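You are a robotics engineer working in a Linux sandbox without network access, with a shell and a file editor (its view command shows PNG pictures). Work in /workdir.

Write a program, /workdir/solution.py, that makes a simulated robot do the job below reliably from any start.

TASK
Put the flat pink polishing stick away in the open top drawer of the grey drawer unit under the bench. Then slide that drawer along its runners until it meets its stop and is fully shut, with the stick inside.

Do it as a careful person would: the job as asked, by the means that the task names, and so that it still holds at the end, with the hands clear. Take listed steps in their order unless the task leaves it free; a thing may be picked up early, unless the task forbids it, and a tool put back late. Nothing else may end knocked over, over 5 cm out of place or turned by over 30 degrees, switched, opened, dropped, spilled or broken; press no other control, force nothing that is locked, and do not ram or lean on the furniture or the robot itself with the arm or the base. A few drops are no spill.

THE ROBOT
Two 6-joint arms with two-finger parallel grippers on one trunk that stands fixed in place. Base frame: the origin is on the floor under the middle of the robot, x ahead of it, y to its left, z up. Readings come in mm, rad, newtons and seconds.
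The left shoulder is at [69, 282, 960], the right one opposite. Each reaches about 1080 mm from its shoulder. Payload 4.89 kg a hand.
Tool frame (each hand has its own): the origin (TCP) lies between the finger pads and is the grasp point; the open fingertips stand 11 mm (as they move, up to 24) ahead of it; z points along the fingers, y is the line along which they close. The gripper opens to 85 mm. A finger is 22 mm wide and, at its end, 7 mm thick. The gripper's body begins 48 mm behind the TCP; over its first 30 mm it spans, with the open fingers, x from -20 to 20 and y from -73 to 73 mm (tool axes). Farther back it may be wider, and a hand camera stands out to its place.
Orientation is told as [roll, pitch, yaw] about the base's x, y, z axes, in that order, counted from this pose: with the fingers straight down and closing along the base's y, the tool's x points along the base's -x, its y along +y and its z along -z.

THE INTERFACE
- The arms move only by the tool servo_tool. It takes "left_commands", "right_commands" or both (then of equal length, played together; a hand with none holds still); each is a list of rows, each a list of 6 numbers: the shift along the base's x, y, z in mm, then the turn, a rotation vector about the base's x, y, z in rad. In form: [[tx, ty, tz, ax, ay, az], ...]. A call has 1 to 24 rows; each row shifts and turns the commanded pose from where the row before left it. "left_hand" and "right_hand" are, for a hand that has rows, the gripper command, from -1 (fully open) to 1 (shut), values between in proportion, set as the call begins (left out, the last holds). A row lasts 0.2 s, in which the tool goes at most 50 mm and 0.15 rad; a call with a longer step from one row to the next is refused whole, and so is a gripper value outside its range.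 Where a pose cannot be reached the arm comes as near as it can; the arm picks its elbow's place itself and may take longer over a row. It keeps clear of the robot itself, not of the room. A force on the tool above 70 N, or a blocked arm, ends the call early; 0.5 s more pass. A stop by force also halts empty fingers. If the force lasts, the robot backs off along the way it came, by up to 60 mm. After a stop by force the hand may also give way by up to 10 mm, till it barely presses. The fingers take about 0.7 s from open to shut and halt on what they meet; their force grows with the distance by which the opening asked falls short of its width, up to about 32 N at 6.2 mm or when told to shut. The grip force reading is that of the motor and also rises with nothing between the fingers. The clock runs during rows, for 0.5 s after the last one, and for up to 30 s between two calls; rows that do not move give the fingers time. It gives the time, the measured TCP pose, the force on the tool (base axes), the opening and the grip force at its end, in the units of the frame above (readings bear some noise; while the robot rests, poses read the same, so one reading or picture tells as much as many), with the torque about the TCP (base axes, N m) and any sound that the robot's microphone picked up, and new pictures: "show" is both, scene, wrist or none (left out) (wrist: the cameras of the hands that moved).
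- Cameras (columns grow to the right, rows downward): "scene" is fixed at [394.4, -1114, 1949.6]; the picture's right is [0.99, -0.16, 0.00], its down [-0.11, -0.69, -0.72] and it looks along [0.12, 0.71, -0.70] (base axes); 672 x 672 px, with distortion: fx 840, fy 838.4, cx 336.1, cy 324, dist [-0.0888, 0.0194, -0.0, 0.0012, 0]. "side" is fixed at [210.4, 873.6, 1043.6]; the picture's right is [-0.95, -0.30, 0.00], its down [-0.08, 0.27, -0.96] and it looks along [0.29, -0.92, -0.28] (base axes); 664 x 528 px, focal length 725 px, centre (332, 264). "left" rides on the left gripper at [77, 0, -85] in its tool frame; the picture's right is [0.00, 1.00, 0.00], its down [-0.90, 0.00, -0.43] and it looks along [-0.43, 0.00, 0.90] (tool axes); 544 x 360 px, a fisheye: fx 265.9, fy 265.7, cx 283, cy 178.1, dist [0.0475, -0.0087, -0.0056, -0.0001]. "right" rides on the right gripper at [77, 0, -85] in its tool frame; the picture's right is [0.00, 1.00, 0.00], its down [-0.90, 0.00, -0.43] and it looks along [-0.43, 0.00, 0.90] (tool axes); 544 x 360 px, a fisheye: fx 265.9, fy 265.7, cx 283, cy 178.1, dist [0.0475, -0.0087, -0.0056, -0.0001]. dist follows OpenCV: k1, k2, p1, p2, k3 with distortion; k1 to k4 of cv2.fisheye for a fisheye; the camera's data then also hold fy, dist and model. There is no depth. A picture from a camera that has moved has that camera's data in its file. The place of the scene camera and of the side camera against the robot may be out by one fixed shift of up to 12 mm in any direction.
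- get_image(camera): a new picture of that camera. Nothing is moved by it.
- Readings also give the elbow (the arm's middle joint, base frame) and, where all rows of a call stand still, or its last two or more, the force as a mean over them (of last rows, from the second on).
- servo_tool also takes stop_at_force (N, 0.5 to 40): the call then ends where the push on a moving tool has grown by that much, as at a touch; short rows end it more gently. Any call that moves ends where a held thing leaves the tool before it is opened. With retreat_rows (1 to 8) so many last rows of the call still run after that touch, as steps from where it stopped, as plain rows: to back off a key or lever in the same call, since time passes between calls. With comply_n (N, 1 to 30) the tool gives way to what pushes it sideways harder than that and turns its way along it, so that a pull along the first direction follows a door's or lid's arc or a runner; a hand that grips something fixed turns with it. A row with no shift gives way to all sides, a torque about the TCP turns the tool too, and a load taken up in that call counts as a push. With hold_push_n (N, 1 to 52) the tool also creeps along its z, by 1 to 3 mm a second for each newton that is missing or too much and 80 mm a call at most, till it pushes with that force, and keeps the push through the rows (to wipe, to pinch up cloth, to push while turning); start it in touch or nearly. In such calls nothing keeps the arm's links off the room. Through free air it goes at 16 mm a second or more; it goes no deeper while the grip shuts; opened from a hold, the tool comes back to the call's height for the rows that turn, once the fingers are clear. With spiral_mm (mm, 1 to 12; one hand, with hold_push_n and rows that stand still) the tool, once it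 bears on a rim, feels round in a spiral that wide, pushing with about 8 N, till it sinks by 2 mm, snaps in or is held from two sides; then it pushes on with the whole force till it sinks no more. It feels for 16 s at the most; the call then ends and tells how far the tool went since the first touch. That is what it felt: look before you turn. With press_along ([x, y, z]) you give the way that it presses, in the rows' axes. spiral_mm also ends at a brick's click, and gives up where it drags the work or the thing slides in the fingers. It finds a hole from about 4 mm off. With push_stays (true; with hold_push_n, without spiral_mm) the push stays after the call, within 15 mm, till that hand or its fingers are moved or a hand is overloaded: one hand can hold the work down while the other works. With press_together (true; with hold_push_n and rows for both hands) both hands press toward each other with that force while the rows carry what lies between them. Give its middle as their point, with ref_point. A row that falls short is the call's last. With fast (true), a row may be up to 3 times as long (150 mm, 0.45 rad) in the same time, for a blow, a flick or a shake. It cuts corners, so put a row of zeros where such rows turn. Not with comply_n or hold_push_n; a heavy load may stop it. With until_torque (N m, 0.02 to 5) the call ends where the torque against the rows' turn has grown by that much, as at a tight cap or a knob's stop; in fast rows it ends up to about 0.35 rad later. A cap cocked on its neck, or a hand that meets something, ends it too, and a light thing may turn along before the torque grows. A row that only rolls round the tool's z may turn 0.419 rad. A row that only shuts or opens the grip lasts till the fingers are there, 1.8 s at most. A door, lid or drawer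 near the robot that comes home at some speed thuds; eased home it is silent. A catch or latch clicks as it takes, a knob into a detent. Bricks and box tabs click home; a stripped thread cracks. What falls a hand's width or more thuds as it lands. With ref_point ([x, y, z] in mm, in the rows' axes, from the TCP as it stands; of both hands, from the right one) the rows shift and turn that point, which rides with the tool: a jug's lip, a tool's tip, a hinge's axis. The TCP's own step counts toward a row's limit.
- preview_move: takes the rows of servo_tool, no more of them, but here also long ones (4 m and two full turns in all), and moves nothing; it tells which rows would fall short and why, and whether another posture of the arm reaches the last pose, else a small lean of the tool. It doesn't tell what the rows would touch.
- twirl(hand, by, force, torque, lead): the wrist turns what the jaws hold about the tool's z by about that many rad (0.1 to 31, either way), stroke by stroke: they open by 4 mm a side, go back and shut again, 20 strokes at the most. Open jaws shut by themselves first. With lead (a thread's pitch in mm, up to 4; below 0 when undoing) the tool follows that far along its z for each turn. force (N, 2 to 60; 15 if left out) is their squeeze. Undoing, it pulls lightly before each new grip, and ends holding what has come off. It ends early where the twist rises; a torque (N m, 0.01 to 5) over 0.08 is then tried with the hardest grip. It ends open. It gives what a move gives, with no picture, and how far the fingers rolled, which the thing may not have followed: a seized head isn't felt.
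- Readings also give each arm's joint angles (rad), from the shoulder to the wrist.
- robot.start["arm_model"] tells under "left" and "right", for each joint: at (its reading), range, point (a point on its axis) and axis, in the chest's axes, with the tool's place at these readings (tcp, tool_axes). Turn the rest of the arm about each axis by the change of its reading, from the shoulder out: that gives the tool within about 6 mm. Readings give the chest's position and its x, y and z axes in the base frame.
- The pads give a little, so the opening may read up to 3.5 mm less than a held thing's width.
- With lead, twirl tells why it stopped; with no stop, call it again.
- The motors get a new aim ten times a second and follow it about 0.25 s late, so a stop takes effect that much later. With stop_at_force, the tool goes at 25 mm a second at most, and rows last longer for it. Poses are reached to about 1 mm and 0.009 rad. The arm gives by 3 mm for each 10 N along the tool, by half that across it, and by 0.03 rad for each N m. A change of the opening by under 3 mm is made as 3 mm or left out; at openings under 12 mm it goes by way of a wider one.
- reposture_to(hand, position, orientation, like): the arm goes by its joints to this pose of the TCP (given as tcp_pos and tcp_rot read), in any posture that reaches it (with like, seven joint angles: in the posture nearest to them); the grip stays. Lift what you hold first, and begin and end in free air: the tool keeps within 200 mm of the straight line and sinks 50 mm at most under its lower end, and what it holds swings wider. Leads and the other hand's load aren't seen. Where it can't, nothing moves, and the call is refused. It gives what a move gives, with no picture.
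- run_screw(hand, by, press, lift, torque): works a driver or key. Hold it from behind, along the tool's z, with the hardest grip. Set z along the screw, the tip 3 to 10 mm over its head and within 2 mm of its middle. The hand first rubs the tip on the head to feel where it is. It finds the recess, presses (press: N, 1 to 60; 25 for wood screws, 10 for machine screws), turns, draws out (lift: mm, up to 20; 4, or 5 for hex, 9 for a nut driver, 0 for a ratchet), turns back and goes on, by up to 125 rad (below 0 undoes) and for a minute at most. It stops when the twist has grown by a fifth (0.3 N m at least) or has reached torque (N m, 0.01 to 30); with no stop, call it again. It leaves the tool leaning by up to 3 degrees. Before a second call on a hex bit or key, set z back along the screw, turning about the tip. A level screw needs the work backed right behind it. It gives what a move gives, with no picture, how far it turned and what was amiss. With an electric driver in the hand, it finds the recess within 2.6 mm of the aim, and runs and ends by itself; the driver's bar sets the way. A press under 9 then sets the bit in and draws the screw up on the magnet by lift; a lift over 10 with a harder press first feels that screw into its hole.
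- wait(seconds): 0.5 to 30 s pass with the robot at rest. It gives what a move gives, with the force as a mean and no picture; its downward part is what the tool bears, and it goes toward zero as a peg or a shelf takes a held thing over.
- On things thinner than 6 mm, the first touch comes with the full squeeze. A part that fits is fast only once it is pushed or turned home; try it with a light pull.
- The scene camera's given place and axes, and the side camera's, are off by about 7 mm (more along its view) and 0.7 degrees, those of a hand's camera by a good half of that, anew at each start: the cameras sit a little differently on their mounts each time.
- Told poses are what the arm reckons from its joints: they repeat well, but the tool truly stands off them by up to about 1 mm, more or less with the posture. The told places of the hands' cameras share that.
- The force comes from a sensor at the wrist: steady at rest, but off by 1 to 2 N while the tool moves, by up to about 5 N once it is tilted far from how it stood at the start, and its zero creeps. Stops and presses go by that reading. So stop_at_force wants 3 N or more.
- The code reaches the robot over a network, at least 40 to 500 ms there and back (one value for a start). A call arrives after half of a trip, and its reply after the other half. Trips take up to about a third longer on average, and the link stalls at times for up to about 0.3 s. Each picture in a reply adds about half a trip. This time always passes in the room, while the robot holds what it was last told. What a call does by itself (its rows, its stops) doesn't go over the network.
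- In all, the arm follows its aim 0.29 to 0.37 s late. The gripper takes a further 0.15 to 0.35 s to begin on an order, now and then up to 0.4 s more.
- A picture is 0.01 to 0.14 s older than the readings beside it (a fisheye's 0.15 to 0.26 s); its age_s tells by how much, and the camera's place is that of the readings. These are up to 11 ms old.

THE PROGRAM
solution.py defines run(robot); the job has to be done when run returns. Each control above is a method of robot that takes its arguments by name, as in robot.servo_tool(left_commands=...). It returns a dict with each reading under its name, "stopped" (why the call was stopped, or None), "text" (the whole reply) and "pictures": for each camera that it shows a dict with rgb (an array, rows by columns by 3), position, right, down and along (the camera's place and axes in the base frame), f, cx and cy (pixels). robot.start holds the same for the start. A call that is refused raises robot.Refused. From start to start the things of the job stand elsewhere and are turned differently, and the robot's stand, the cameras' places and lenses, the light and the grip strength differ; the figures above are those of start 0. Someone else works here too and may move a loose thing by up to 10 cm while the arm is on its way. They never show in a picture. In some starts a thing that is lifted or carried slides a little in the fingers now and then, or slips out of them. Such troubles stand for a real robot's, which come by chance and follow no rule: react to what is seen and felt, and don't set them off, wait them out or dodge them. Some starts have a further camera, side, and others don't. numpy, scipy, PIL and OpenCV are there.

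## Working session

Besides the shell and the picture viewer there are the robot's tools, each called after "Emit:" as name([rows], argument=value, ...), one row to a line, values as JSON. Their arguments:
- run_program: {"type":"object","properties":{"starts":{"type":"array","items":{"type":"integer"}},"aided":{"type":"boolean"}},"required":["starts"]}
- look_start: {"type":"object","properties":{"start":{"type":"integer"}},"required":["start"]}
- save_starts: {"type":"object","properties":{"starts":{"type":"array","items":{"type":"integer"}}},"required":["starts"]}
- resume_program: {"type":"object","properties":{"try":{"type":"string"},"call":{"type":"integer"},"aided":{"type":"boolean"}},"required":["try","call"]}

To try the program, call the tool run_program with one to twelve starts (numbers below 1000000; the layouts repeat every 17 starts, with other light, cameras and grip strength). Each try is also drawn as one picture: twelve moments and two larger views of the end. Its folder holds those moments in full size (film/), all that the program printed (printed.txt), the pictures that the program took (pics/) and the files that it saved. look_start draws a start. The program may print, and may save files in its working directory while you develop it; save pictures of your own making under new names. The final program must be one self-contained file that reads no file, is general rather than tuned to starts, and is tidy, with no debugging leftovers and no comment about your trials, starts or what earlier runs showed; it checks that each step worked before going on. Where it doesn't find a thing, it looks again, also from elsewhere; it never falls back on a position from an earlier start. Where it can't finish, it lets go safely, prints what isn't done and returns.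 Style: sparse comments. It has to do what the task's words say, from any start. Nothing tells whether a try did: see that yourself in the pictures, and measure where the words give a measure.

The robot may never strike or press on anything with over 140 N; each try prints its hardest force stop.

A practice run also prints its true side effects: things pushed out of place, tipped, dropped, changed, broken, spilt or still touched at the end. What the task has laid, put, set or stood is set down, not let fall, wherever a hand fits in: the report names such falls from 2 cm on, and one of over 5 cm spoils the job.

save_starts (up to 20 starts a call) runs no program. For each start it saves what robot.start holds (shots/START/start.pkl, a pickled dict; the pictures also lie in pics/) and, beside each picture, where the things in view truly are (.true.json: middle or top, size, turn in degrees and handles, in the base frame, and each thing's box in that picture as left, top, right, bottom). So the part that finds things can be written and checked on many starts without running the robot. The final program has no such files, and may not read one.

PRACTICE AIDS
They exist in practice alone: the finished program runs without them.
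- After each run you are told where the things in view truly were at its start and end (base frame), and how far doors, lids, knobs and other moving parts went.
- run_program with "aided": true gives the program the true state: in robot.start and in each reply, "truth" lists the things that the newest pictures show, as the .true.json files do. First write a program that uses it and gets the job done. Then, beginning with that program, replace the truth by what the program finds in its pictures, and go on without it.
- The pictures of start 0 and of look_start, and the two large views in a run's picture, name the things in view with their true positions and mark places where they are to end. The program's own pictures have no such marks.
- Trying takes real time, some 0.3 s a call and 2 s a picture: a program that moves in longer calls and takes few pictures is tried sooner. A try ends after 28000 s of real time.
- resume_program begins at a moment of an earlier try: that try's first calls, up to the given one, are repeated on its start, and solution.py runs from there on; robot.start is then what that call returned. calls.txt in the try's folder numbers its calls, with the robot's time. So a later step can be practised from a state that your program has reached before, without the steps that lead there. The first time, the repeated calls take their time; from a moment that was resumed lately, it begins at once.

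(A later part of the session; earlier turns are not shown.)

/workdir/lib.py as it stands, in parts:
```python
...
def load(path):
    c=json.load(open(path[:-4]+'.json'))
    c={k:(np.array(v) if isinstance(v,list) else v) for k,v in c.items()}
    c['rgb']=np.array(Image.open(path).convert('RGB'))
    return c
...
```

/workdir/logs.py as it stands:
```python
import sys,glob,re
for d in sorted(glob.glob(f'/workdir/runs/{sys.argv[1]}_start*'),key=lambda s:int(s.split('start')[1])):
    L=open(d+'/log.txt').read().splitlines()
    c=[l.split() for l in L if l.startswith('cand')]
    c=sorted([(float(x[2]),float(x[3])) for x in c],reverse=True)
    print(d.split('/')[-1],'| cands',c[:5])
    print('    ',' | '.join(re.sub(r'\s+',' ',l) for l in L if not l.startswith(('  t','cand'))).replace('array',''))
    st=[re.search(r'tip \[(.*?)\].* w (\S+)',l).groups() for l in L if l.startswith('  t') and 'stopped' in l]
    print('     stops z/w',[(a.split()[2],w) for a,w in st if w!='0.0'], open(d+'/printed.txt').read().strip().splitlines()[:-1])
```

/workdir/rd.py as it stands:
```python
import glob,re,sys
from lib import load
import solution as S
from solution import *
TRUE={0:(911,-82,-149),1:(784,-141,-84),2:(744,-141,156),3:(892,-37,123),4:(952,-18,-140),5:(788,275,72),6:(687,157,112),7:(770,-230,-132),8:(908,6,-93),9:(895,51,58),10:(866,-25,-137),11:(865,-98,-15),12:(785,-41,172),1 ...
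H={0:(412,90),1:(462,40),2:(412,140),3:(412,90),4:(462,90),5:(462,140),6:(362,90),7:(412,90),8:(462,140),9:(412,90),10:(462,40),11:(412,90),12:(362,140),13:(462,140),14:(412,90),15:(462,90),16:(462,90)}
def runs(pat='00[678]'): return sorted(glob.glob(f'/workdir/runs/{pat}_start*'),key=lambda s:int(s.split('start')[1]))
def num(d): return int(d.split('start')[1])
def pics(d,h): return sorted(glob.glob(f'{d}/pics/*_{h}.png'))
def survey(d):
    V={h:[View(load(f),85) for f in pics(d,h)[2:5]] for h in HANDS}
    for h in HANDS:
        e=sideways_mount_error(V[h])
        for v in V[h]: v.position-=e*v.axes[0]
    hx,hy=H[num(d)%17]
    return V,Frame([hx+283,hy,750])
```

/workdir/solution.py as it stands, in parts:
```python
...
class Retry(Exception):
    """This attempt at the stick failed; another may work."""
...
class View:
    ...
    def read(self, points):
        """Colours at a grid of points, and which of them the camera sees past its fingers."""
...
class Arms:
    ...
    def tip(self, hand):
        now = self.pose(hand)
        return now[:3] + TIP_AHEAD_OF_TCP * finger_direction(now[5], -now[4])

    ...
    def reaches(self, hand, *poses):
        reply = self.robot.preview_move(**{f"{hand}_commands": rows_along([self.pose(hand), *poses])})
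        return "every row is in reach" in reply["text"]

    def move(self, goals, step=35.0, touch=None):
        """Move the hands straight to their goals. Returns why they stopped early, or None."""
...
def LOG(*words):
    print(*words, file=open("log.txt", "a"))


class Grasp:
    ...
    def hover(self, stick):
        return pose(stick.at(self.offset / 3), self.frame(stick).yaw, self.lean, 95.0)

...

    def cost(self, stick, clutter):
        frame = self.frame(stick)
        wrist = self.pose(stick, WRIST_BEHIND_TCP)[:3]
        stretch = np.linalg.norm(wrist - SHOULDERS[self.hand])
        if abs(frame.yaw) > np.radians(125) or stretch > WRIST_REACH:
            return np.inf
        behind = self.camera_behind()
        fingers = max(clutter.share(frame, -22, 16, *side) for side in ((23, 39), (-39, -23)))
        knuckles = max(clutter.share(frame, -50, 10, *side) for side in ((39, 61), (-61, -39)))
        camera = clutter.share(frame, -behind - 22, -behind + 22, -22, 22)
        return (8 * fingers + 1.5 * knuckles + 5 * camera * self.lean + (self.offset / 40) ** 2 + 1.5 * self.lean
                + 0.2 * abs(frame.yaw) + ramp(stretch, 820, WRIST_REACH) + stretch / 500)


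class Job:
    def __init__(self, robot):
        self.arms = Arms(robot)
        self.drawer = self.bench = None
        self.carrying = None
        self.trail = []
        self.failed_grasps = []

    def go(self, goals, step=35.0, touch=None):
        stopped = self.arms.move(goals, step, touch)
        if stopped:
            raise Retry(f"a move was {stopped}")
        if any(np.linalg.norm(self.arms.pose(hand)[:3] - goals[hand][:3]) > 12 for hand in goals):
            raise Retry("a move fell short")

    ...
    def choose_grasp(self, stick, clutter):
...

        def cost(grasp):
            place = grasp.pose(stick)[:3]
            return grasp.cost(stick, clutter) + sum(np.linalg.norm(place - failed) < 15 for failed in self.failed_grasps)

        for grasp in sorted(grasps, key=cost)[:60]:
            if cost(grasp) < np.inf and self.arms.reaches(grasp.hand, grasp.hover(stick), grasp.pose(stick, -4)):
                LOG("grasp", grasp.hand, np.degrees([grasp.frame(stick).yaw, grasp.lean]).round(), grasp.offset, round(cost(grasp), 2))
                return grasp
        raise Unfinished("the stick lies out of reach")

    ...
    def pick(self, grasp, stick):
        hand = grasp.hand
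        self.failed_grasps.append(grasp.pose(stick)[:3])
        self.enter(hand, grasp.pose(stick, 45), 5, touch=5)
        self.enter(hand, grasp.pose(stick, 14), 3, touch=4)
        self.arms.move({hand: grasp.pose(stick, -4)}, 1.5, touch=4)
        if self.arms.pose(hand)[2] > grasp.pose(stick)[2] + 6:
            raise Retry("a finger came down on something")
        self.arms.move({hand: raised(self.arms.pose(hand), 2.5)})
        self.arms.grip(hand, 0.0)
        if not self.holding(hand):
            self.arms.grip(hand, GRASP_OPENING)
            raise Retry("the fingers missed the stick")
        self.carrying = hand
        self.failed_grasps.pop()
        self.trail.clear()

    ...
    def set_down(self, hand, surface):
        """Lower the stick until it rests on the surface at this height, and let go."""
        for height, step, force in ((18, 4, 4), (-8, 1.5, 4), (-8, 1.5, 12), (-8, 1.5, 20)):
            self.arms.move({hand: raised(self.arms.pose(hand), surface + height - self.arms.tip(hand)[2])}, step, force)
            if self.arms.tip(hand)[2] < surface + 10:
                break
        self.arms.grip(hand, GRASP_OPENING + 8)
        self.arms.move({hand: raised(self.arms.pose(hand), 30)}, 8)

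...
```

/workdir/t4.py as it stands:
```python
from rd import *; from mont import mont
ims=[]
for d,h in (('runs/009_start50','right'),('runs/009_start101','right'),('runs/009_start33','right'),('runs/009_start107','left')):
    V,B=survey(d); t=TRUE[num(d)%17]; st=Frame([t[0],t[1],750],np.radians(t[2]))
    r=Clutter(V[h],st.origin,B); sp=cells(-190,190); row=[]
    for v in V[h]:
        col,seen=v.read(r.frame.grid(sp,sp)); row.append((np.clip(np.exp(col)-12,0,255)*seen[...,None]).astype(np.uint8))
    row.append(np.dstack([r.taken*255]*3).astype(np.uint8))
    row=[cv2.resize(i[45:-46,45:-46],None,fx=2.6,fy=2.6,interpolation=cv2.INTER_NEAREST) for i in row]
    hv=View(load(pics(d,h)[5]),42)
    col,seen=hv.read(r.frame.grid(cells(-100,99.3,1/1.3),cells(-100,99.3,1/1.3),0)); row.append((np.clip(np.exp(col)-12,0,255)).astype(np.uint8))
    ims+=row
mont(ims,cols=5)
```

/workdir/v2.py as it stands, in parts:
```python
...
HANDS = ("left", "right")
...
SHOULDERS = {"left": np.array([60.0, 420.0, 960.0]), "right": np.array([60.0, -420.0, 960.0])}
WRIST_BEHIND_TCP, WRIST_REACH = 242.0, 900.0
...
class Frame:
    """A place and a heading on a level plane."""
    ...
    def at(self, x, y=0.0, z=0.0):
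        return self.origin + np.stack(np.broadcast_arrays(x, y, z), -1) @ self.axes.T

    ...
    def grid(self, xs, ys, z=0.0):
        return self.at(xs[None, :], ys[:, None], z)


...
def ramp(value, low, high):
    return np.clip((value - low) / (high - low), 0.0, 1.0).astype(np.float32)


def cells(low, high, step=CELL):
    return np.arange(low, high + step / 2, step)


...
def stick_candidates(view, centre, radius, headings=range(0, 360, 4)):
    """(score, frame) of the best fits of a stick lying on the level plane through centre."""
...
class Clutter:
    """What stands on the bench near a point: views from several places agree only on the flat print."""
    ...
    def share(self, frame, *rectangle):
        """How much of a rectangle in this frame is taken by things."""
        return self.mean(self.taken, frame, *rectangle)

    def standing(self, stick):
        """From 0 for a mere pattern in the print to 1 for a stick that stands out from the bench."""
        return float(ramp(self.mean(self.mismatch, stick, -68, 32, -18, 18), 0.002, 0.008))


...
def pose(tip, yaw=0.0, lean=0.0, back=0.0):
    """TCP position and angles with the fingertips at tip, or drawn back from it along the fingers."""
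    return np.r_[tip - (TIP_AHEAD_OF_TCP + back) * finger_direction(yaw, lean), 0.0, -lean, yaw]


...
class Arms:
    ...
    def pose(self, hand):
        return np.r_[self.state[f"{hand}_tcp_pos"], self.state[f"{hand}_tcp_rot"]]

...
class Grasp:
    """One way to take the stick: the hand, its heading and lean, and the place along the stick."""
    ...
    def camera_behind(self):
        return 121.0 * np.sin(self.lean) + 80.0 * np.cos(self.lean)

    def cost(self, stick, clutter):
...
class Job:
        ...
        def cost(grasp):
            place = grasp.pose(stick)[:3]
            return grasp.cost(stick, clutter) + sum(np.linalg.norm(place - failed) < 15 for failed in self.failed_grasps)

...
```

```bash
cd /workdir && sed -n 328,350p solution.py && python logs.py 009 && python t4.py && ls runs | tr '\n' ' '
```

```text
    def opening(self, hand):
        return self.state[f"{hand}_width"]

    def reaches(self, hand, *poses):
        reply = self.robot.preview_move(**{f"{hand}_commands": rows_along([self.pose(hand), *poses])})
        return "every row is in reach" in reply["text"]

    def move(self, goals, step=35.0, touch=None):
        """Move the hands straight to their goals. Returns why they stopped early, or None."""
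        starts = {hand: self.pose(hand) for hand in goals}
        ways = [goals[hand] - starts[hand] for hand in goals]
        count = int(max(max(np.linalg.norm(way[:3]) / step, np.abs(way[3:]).sum() / 0.12) for way in ways)) + 1
        rows = {hand: rows_along(np.linspace(starts[hand], goals[hand], count + 1)) for hand in goals}
        guard = {"stop_at_force": touch} if touch else {}
        for first in range(0, count, 24):
            commands = {f"{hand}_commands": rows[hand][first:first + 24] for hand in goals}
            self.state = self.robot.servo_tool(**commands, **guard)
            DEBUG(self, goals, touch)
            if self.state["stopped"]:
                return self.state["stopped"]
        return None

    def grip(self, hand, opening):
009_start33 | cands [(0.86, 0.99), (0.77, 1.0), (0.61, 1.0), (0.33, 0.0), (0.29, 0.0)]
     drawer [497.25 85.4 750. ] 0.0 248.0 | grasp right [-84. 12.] -30.0 4.44 | hover [0.61] | hover [ 890.4 -163.7 750. ] 276.5 | hover [0.66] | hover [ 889.5 -163.4 750. ] 275.5 | in drawer [(0.45, ([699., 83., 490.]), 356)] | push 12 8.9 | push 22 8.9
     stops z/w [('753.7', '40.0'), ('497.1', '25.6')] []
009_start50 | cands [(0.91, 1.0), (0.91, 0.87), (0.91, 0.87), (0.91, 0.86), (0.9, 1.0)]
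     drawer [503.45 90.65 750. ] 0.0 250.0 | grasp right [-84. 12.] -7.5 4.61 | hover [0.73] | hover [ 889.7 -173.1 750. ] 274.5 | hover [0.66] | hover [ 890.2 -172.9 750. ] 274.5 | grasp right [-84. 12.] -22.5 4.94 | hover [0.71] | hover [ 890.2 -173. 750. ] 275.5 | hover [0.69] | hover [ 890.2 -173. 750. ] 274.5 | grasp right [-84. 12.] -37.5 4.43 | hover [0.67] | hover [ 890.7 -172.9 750. ] 275.5 | hover [0.72] | hover [ 889.7 -173. 750. ] 274.0 | grasp right [-84. 12.] -37.5 5.41 | hover [0.71] | hover [ 890.2 -173. 750. ] 275.5 | hover [0.67] | hover [ 890.4 -175. 750. ] 275.0 | grasp right [-84. 12.] 0.0 6.11 | hover [0.7] | hover [ 889.7 -173.1 750. ] 274.5 | hover [0.69] | hover [ 890.2 -172.9 750. ] 274.5 | grasp right [96. 18.] 7.5 6.72 | hover [0.89] | hover [ 890.7 -165.1 750. ] 275.0 | hover [0.92] | hover [ 891.7 -164.9 750. ] 276.0 | grasp right [-84. 12.] -15.0 6.85 | hover [0.75] | hover [ 889.7 -173.1 750. ] 274.5 | hover [0.7] | hover [ 890.2 -172.9 750. ] 274.5 | grasp right [-84. 12.] -37.5 6.8 | hover [0.72] | hover [ 890.2 -174.8 750. ] 275.0 | hover [0.71] | hover [ 889.7 -173. 750. ] 274.5 | in drawer [(0.58, ([707., 90., 490.]), 356)] | push 12 0.2 | push 22 0.2
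     stops z/w [('769.2', '40.3'), ('765.2', '39.6'), ('762.', '40.0'), ('761.5', '39.2'), ('769.', '40.0'), ('770.1', '39.6'), ('764.4', '40.0'), ('754.3', '40.0'), ('507.1', '25.6'), ('497.6', '25.6')] ["Looking again: a move was stopped in row 11 (right hand): the force on the tool changed by as much as was asked; the commanded pose now lies on the row's line, as far along as the tool got.", 'Looking again: a finger came down on something.', 'Looking again: a finger came down on something.', 'Looking again: a finger came down on something.', "Looking again: a move was stopped in row 11 (right hand): the force on the tool changed by as much as was asked; the commanded pose now lies on the row's line, as far along as the tool got.", "Looking again: a move was stopped in row 11 (right hand): the force on the tool changed by as much as was asked; the commanded pose now lies on the row's line, as far along as the tool got.", 'Looking again: a finger came down on something.']
009_start101 | cands [(0.83, 0.82), (0.8, 0.94), (0.78, 1.0), (0.78, 0.6), (0.78, 0.44)]
     drawer [493.45 87.4 750. ] 0.0 248.0 | grasp right [-88. 12.] -7.5 5.03 | hover [0.71] | hover [ 889.1 -162.5 750. ] 274.5 | hover [0.75] | hover [ 889.7 -162.4 750. ] 275.5 | grasp right [-88. 12.] 0.0 5.06 | hover [0.72] | hover [ 889.1 -162.5 750. ] 274.5 | hover [0.76] | hover [ 889.7 -162.4 750. ] 276.5 | grasp right [-84. 18.] -30.0 4.79 | hover [0.71] | hover [ 888.7 -161. 750. ] 274.5 | hover [0.72] | hover [ 889.7 -162.9 750. ] 276.0 | in drawer [(0.44, ([705., 86., 490.]), 356)] | push 12 11.7 | push 22 11.8
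     stops z/w [('762.4', '40.0'), ('766.9', '40.5'), ('754.6', '40.0'), ('497.2', '25.7')] ['Looking again: a finger came down on something.', "Looking again: a move was stopped in row 11 (right hand): the force on the tool changed by as much as was asked; the commanded pose now lies on the row's line, as far along as the tool got."]
009_start102 | cands [(0.84, 1.0), (0.75, 1.0), (0.41, 1.0), (0.32, 1.0), (0.32, 0.0)]
     drawer [450.8 87.85 750. ] 0.0 248.0 | grasp right [28. 24.] -7.5 3.38 | hover [0.77] | hover [906.4 -86.2 750. ] 211.0 | hover [0.78] | hover [908.7 -86.1 750. ] 211.0 | in drawer [(0.81, ([635., 84., 490.]), 176)] | push 12 4.4 | push 22 4.5
     stops z/w [('754.7', '40.0'), ('497.3', '25.2')] []
009_start103 | cands [(0.92, 1.0), (0.9, 1.0), (0.73, 1.0), (0.29, 0.0), (0.27, 0.32)]
     drawer [500.75 32.8 750. ] 0.0 240.0 | grasp right [-84. 12.] -30.0 3.16 | hover [0.63] | hover [ 779.3 -134.5 750. ] 274.5 | hover [0.58] | hover [ 779.1 -134.5 750. ] 274.5 | in drawer [(0.37, ([707., 33., 490.]), 0)] | push 12 13.4 | push 22 13.5
     stops z/w [('753.5', '40.3'), ('496.9', '25.5')] []
009_start104 | cands [(0.5, 1.0), (0.37, 1.0), (0.28, 0.58), (0.25, 0.0), (0.25, 0.0)]
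     drawer [449.15 140.5 750. ] 0.0 250.0 | grasp right [-24. 12.] 0.0 1.87 | hover [0.6] | hover [ 748.6 -141.8 750. ] 153.5 | in drawer [(0.78, ([623., 138., 490.]), 180)] | push 12 4.7 | push 22 4.7
     stops z/w [('753.5', '39.7'), ('496.1', '25.1')] []
009_start105 | cands [(0.89, 1.0), (0.83, 0.44), (0.77, 0.53), (0.71, 0.56), (0.67, 1.0)]
     drawer [450.45 91.1 750. ] 0.0 250.0 | grasp left [-56. 36.] -22.5 3.92 | hover [0.76] | hover [892.9 -39. 750. ] 123.0 | in drawer [(0.77, ([638., 91., 490.]), 176)] | push 12 3.2 | push 22 3.1
     stops z/w [('757.9', '40.3'), ('503.4', '25.1'), ('502.6', '25.1'), ('502.7', '25.1')] []
009_start106 | cands [(0.86, 1.0), (0.81, 1.0), (0.5, 1.0), (0.43, 1.0), (0.35, 0.21)]
     drawer [498.7 86.5 750. ] 0.0 252.0 | grasp right [40. 36.] 0.0 2.86 | hover [0.83] | hover [946.5 -21. 750. ] 216.5 | hover [0.85] | hover [946.2 -20.6 750. ] 217.5 | in drawer [(0.49, ([709., 84., 490.]), 180)] | push 12 2.8 | push 22 2.8
     stops z/w [('757.4', '39.7'), ('500.1', '24.8'), ('500.1', '24.8'), ('500.', '24.8')] []
009_start107 | cands [(0.8, 1.0), (0.79, 1.0), (0.62, 1.0), (0.61, 1.0), (0.58, 1.0)]
     drawer [491.25 136.7 750. ] 0.0 250.0 | grasp left [72. 12.] 15.0 2.61 | hover [0.62] | hover [789.7 272. 750. ] 69.5 | grasp left [72. 12.] 0.0 2.19 | hover [0.58] | hover [786.8 270.9 750. ] 75.5 | hover [0.6] | hover [789.1 270.1 750. ] 69.0 | hover [0.64] | hover [788.7 270.2 750. ] 69.5 | in drawer [(0.76, ([665., 135., 490.]), 0)] | push 12 12.6 | push 22 12.6
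     stops z/w [('774.1', '40.0'), ('753.6', '40.0'), ('496.3', '24.9')] ["Looking again: a move was stopped in row 11 (left hand): the force on the tool changed by as much as was asked; the commanded pose now lies on the row's line, as far along as the tool got."]
009_start108 | cands [(0.85, 1.0), (0.65, 1.0), (0.6, 1.0), (0.37, 0.0), (0.36, 0.11)]
     drawer [397.6 85.9 750. ] 0.0 248.0 | grasp left [-68. 12.] 0.0 2.36 | hover [0.75] | hover [684. 159. 750.] 114.0 | hover [0.67] | hover [682.8 160.9 750. ] 113.5 | in drawer [(0.72, ([575., 83., 490.]), 176)] | push 12 8.2 | push 22 8.3
     stops z/w [('754.', '40.0'), ('498.3', '24.8')] []
009_start109 | cands [(0.83, 1.0), (0.68, 1.0), (0.6, 1.0), (0.25, 0.39), (0.24, 0.0)]
     drawer [455.25 85.35 750. ] 0.0 250.0 | grasp right [44. 12.] 15.0 2.34 | hover [0.92] | hover [ 767.8 -233.5 750. ] 228.5 | hover [0.93] | hover [ 767. -235.4 750. ] 229.0 | in drawer [(0.53, ([645., 83., 490.]), 176)] | push 12 -1.3 | push 22 -1.3
     stops z/w [('754.', '40.0'), ('496.5', '24.4')] []
009_start110 | cands [(0.9, 0.94), (0.66, 0.87), (0.56, 0.94), (0.34, 0.71), (0.33, 1.0)]
     drawer [499.55 136.85 750. ] 0.0 246.0 | grasp right [84. 24.] 7.5 3.88 | hover [0.71] | hover [907.2 3.8 750. ] 265.0 | in drawer [(0.5, ([702., 137., 490.]), 180)] | push 12 8.5 | push 22 8.4
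     stops z/w [('755.9', '40.0'), ('501.7', '24.8'), ('499.1', '24.8')] []
002_start0 003_start0 003_start1 003_start2 003_start3 003_start4 003_start5 003_start6 003_start7 003_start8 004_start10 004_start11 004_start12 004_start13 004_start14 004_start15 004_start16 004_start22 004_start23 004_start9 005_start11 005_start5 006_start0 006_start5 007_start1 007_start2 007_start3 007_start4 007_start6 007_start7 007_start8 007_start9 008_start10 008_start11 008_start12 008_start13 008_start14 008_start15 008_start16 009_start101 009_start102 009_start103 009_start104 009_start105 009_start106 009_start107 009_start108 009_start109 009_start110 009_start33 009_start50 
```

View /workdir/pics/t.png

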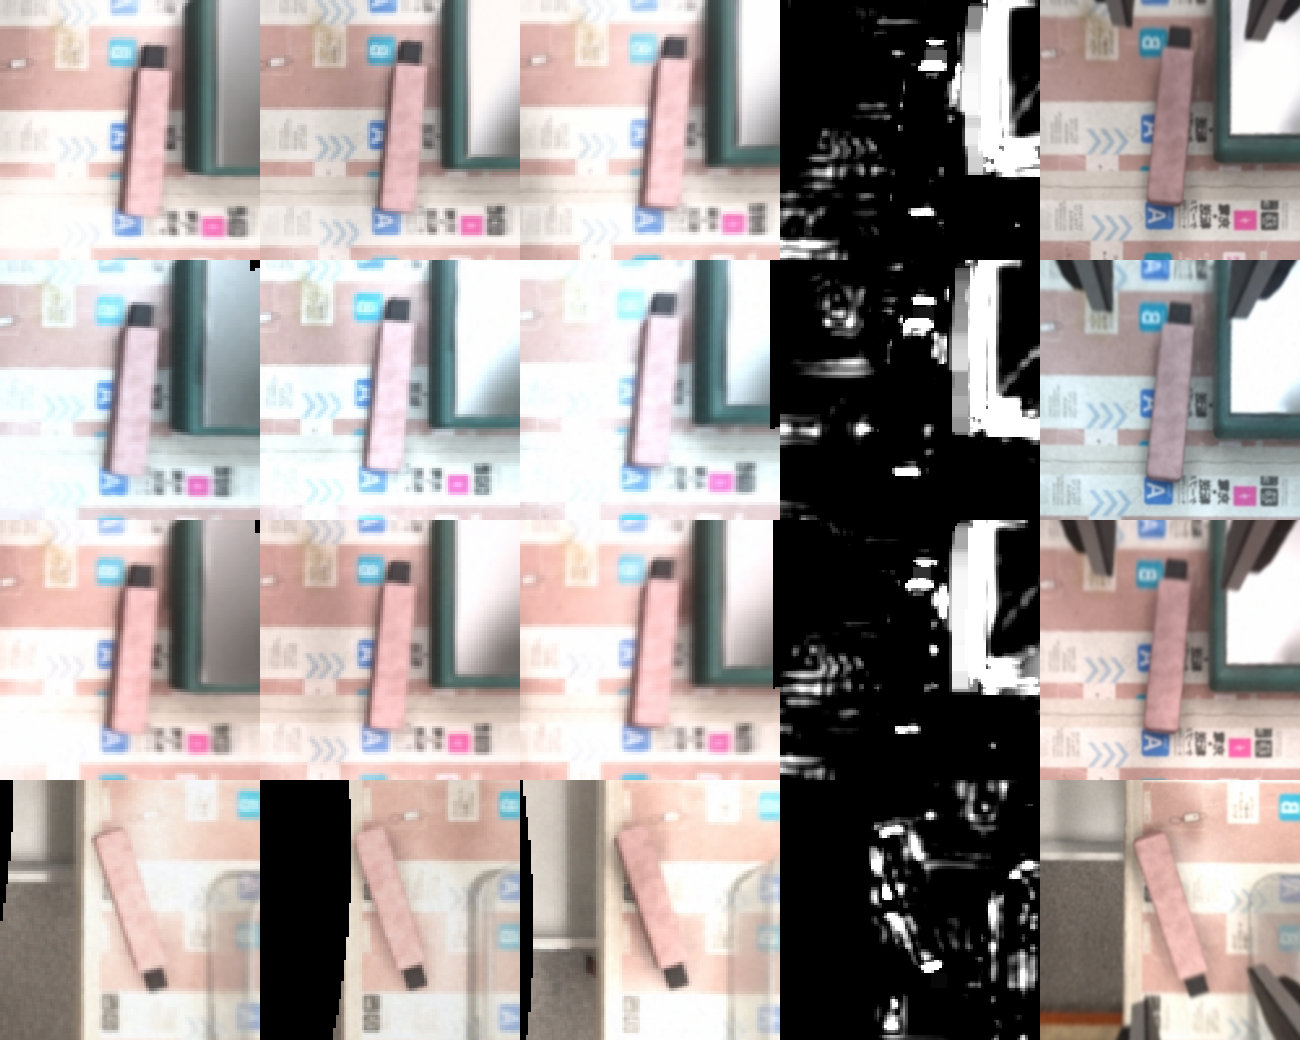

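```bash
cd /workdir && cat > t5.py <<'EOF'
# cache (stick, clutter) per run for grasp-cost studies
from rd import *
import pickle,os
def one(d):
    f=d+'/best.pkl'
    if os.path.exists(f): return
    V,B=survey(d); best=None
    for h in HANDS:
        for v in V[h]:
            for s,st in stick_candidates(v,B.at(120,90 if h=='left' else -190),240)[:3]:
                c=Clutter(V[h],st.origin,B); s*=c.standing(st)
                if best is None or s>best[0]: best=(s,st,c,h)
    pickle.dump(best,open(f,'wb'))
if __name__=='__main__':
    from multiprocessing import Pool
    cv2.setNumThreads(1)
    Pool(2).map(one,runs('00[6789]'))
EOF
nproc; time python t5.py
cat > t6.py <<'EOF'
from rd import *
import pickle
def boxes(n):
    hx,hy=H[n%17]
    return {'press':(hx+460,hx+700,hy-360,hy-225,28),'box':(hx+374,hx+472,hy+95,hy+265,68),'pad':(hx+566,hx+638,hy-115,hy-5,20)}
def clearance(g,n):
    t=TRUE[n%17]; st=Frame([t[0],t[1],750],np.radians(t[2])); F=g.frame(st); out={}
    for k,(x0,x1,y0,y1,h) in boxes(n).items():
        best=1e9
        for z in np.arange(0,h+1,4.):
            half=np.interp(z,[0,8,18,35,60,90],[27,30,40,48,62,66]); xc=-z*np.tan(g.lean)
            P=F.grid(cells(xc-12,xc+12),cells(-half,half)).reshape(-1,3)
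            dx=np.maximum(x0-P[:,0],P[:,0]-x1); dy=np.maximum(y0-P[:,1],P[:,1]-y1)
            dd=np.where((dx>0)&(dy>0),np.hypot(dx,dy),np.maximum(dx,dy)); best=min(best,dd.min())
        out[k]=best
    k=min(out,key=out.get); return k,round(out[k])
def cost2(self,stick,clutter,a=8,b=2.5,edge=47):
    frame=self.frame(stick); wrist=self.pose(stick,WRIST_BEHIND_TCP)[:3]; stretch=np.linalg.norm(wrist-SHOULDERS[self.hand])
    if abs(frame.yaw)>np.radians(125) or stretch>WRIST_REACH: return np.inf
    behind=self.camera_behind(); t=np.tan(self.lean)
    fingers=sum(clutter.share(frame,-16-20*t,16,*s) for s in ((23,edge),(-edge,-23)))
    kn=sum(clutter.share(frame,-20-60*t,16-30*t,*s) for s in ((edge,67),(-67,-edge)))
    camera=clutter.share(frame,-behind-22,-behind+22,-22,22)
    return a*fingers+b*kn+5*camera*self.lean+(self.offset/40)**2+1.5*self.lean+0.2*abs(frame.yaw)+ramp(stretch,820,WRIST_REACH)+stretch/500
if __name__=='__main__':
  G=[Grasp(*c) for c in itertools.product(HANDS,(0.,np.pi),np.radians([12,18,24,30,36]),cells(-45,30,7.5))]
  for d in sorted(runs('00[6789]'),key=lambda d:num(d)%17):
    s,st,c,h=pickle.load(open(d+'/best.pkl','rb')); n=num(d); o=[]
    for f in (lambda g:g.cost(st,c),lambda g:cost2(g,st,c),lambda g:cost2(g,st,c,12,4)):
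        g=min(G,key=f); o.append(f"{g.hand[0]} y{np.degrees(g.frame(st).yaw):5.0f} l{np.degrees(g.lean):.0f} o{g.offset:5.1f} {str(clearance(g,n)):16}")
    print(f"{n:3} L{n%17:<2}",' | '.join(o))
EOF
python t6.py
```

```text
2
  0 L0  r y   28 l24 o -7.5 ('press', 6)     | r y   28 l18 o -7.5 ('press', 8)     | r y   28 l12 o-30.0 ('press', 21)   
102 L0  r y   28 l24 o -7.5 ('press', 6)     | r y   28 l12 o-22.5 ('press', 17)    | r y   28 l12 o-30.0 ('press', 21)   
  1 L1  r y   96 l12 o 15.0 ('press', 91)    | r y   96 l12 o 15.0 ('press', 91)    | r y   96 l12 o 15.0 ('press', 91)   
103 L1  r y   96 l12 o 15.0 ('press', 91)    | r y   96 l12 o 15.0 ('press', 91)    | r y   96 l12 o 15.0 ('press', 91)   
  2 L2  r y  -24 l12 o 15.0 ('press', 118)   | r y  -24 l12 o 30.0 ('press', 131)   | r y  -24 l24 o 30.0 ('press', 133)  
104 L2  r y  -24 l12 o  0.0 ('press', 104)   | r y  -24 l12 o  0.0 ('press', 104)   | r y  -24 l12 o 15.0 ('press', 118)  
  3 L3  l y  -56 l36 o-30.0 ('pad', 39)      | l y  -56 l18 o-30.0 ('pad', 38)      | l y  -56 l18 o-30.0 ('pad', 38)     
105 L3  l y  -56 l36 o-22.5 ('pad', 41)      | l y  -56 l24 o-30.0 ('pad', 38)      | l y  -56 l24 o-37.5 ('pad', 38)     
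  4 L4  r y   40 l36 o  0.0 ('pad', 50)      | r y   40 l36 o  0.0 ('pad', 50)      | r y   40 l36 o  0.0 ('pad', 50)     
106 L4  r y   40 l36 o  0.0 ('pad', 50)      | r y   40 l36 o  0.0 ('pad', 50)      | r y   40 l36 o  0.0 ('pad', 50)     
  5 L5  l y   72 l12 o  7.5 ('box', -14)     | l y   72 l12 o  7.5 ('box', -14)     | l y   72 l12 o  7.5 ('box', -14)    
107 L5  l y   72 l12 o 15.0 ('box', -16)     | l y   72 l12 o  7.5 ('box', -14)     | l y   72 l12 o  7.5 ('box', -14)    
  6 L6  l y  -68 l12 o -7.5 ('box', -5)      | l y  -68 l12 o -7.5 ('box', -5)      | l y  -68 l12 o -7.5 ('box', -5)     
108 L6  l y  -68 l12 o  0.0 ('box', -5)      | l y  -68 l12 o  7.5 ('box', -6)      | l y  -68 l12 o  7.5 ('box', -6)     
  7 L7  r y   48 l12 o 15.0 ('press', 75)    | r y   48 l12 o 15.0 ('press', 75)    | r y   48 l12 o 15.0 ('press', 75)   
109 L7  r y   48 l12 o 15.0 ('press', 75)    | r y   48 l12 o 15.0 ('press', 75)    | r y   48 l12 o 15.0 ('press', 75)   
  8 L8  r y   84 l24 o  7.5 ('press', 57)    | r y   84 l36 o 15.0 ('press', 41)    | r y   84 l36 o 15.0 ('press', 41)   
110 L8  r y   84 l24 o  7.5 ('press', 57)    | r y   84 l24 o  7.5 ('press', 57)    | r y   84 l24 o  7.5 ('press', 57)   
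  9 L9  r y   56 l36 o -7.5 ('pad', 54)      | r y   56 l36 o -7.5 ('pad', 54)      | r y   56 l36 o -7.5 ('pad', 54)     
 10 L10 r y   44 l18 o -7.5 ('box', 115)     | r y   44 l18 o -7.5 ('box', 115)     | r y   44 l18 o -7.5 ('box', 115)    
 11 L11 r y  -16 l12 o  0.0 ('press', 7)     | r y  -16 l12 o  0.0 ('press', 7)     | r y  -16 l12 o  0.0 ('press', 7)    
 12 L12 r y   -8 l12 o-15.0 ('press', 19)    | r y   -8 l12 o-15.0 ('press', 19)    | r y   -8 l12 o-15.0 ('press', 19)   
 13 L13 l y  -76 l18 o -7.5 ('box', 132)     | l y  -76 l18 o -7.5 ('box', 132)     | l y  -76 l12 o -7.5 ('pad', 132)    
 14 L14 r y   20 l12 o  0.0 ('press', 43)    | r y   20 l12 o-30.0 ('press', 71)    | r y   20 l18 o-30.0 ('press', 72)   
 15 L15 r y   80 l12 o 30.0 ('press', 115)   | r y   80 l12 o 22.5 ('press', 109)   | r y   80 l12 o 30.0 ('press', 115)  
 16 L16 r y  -88 l12 o-37.5 ('press', -1)    | r y  -88 l12 o-45.0 ('press', 5)     | r y  -88 l12 o-45.0 ('press', 5)    
 33 L16 r y  -84 l12 o-30.0 ('press', -7)    | r y  -84 l12 o-45.0 ('press', 5)     | r y  -84 l12 o-45.0 ('press', 5)    
 50 L16 r y  -84 l12 o -7.5 ('press', -14)   | r y  -84 l12 o-45.0 ('press', 5)     | r y  -84 l12 o-45.0 ('press', 5)    
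101 L16 r y  -84 l12 o -7.5 ('press', -14)   | r y  -84 l12 o-45.0 ('press', 5)     | r y  -84 l12 o-45.0 ('press', 5)    
real	2m6.018s
user	3m46.673s
sys	0m2.096s
```

```bash
cd /workdir && python - <<'EOF'
s=open('solution.py').read()
def rep(a,b):
    global s
    assert s.count(a)==1,a
    s=s.replace(a,b)
rep('''        behind = self.camera_behind()
        fingers = max(clutter.share(frame, -22, 16, *side) for side in ((23, 39), (-39, -23)))
        knuckles = max(clutter.share(frame, -50, 10, *side) for side in ((39, 61), (-61, -39)))
        camera = clutter.share(frame, -behind - 22, -behind + 22, -22, 22)
        return (8 * fingers + 1.5 * knuckles + 5 * camera * self.lean + (self.offset / 40) ** 2 + 1.5 * self.lean
                + 0.2 * abs(frame.yaw) + ramp(stretch, 820, WRIST_REACH) + stretch / 500)
''','''        behind, slant = self.camera_behind(), np.tan(self.lean)
        fingers = sum(clutter.share(frame, -16 - 20 * slant, 16, *side) for side in ((23, 47), (-47, -23)))
        knuckles = sum(clutter.share(frame, -20 - 60 * slant, 16 - 30 * slant, *side) for side in ((47, 67), (-67, -47)))
        camera = clutter.share(frame, -behind - 22, -behind + 22, -22, 22)
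        repeats = sum(ramp(np.linalg.norm(frame.origin - place), 45, 0) for place in failures)
        return (8 * fingers + 2.5 * knuckles + 5 * camera * self.lean + 2 * repeats + (self.offset / 40) ** 2
                + 1.5 * self.lean + 0.2 * abs(frame.yaw) + ramp(stretch, 820, WRIST_REACH) + stretch / 500)
''')
rep('''    def cost(self, stick, clutter):
''','''    def cost(self, stick, clutter, failures):
        """Low for a central, upright grasp within easy reach, clear of things and of places that failed."""
''')
rep('''
        def cost(grasp):
            place = grasp.pose(stick)[:3]
            return grasp.cost(stick, clutter) + sum(np.linalg.norm(place - failed) < 15 for failed in self.failed_grasps)

        for grasp in sorted(grasps, key=cost)[:60]:
            if cost(grasp) < np.inf and self.arms.reaches(grasp.hand, grasp.hover(stick), grasp.pose(stick, -4)):
                LOG("grasp", grasp.hand, np.degrees([grasp.frame(stick).yaw, grasp.lean]).round(), grasp.offset, round(cost(grasp), 2))
''','''        costs = {grasp: grasp.cost(stick, clutter, self.failures) for grasp in grasps}
        for grasp in sorted(grasps, key=costs.get)[:60]:
            if costs[grasp] < np.inf and self.arms.reaches(grasp.hand, grasp.hover(stick), grasp.pose(stick, -4)):
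                LOG("grasp", grasp.hand, np.degrees([grasp.frame(stick).yaw, grasp.lean]).round(), grasp.offset, round(costs[grasp], 2))
''')
rep('''        self.failed_grasps = []
''','''        self.failures = []
        self.grip_height = 0.0
''')
rep('''        self.failed_grasps.append(grasp.pose(stick)[:3])
''','''        self.failures.append(grasp.frame(stick).origin)
''')
rep('''        self.failed_grasps.pop()
''','''        self.grip_height = self.arms.tip(hand)[2] - stick.origin[2]
        self.failures.pop()
''')
rep('''            if self.arms.tip(hand)[2] < surface + 10:
''','''            if self.arms.tip(hand)[2] < surface + self.grip_height + 5:
''')
rep('''        stopped = self.arms.move(goals, step, touch)
        if stopped:
            raise Retry(f"a move was {stopped}")
''','''        if self.arms.move(goals, step, touch):
            raise Retry("the hand met something on its way")
''')
open('solution.py','w').write(s)
EOF
python -c "import solution" && cp solution.py v3.py
```

```text
(no output)
```

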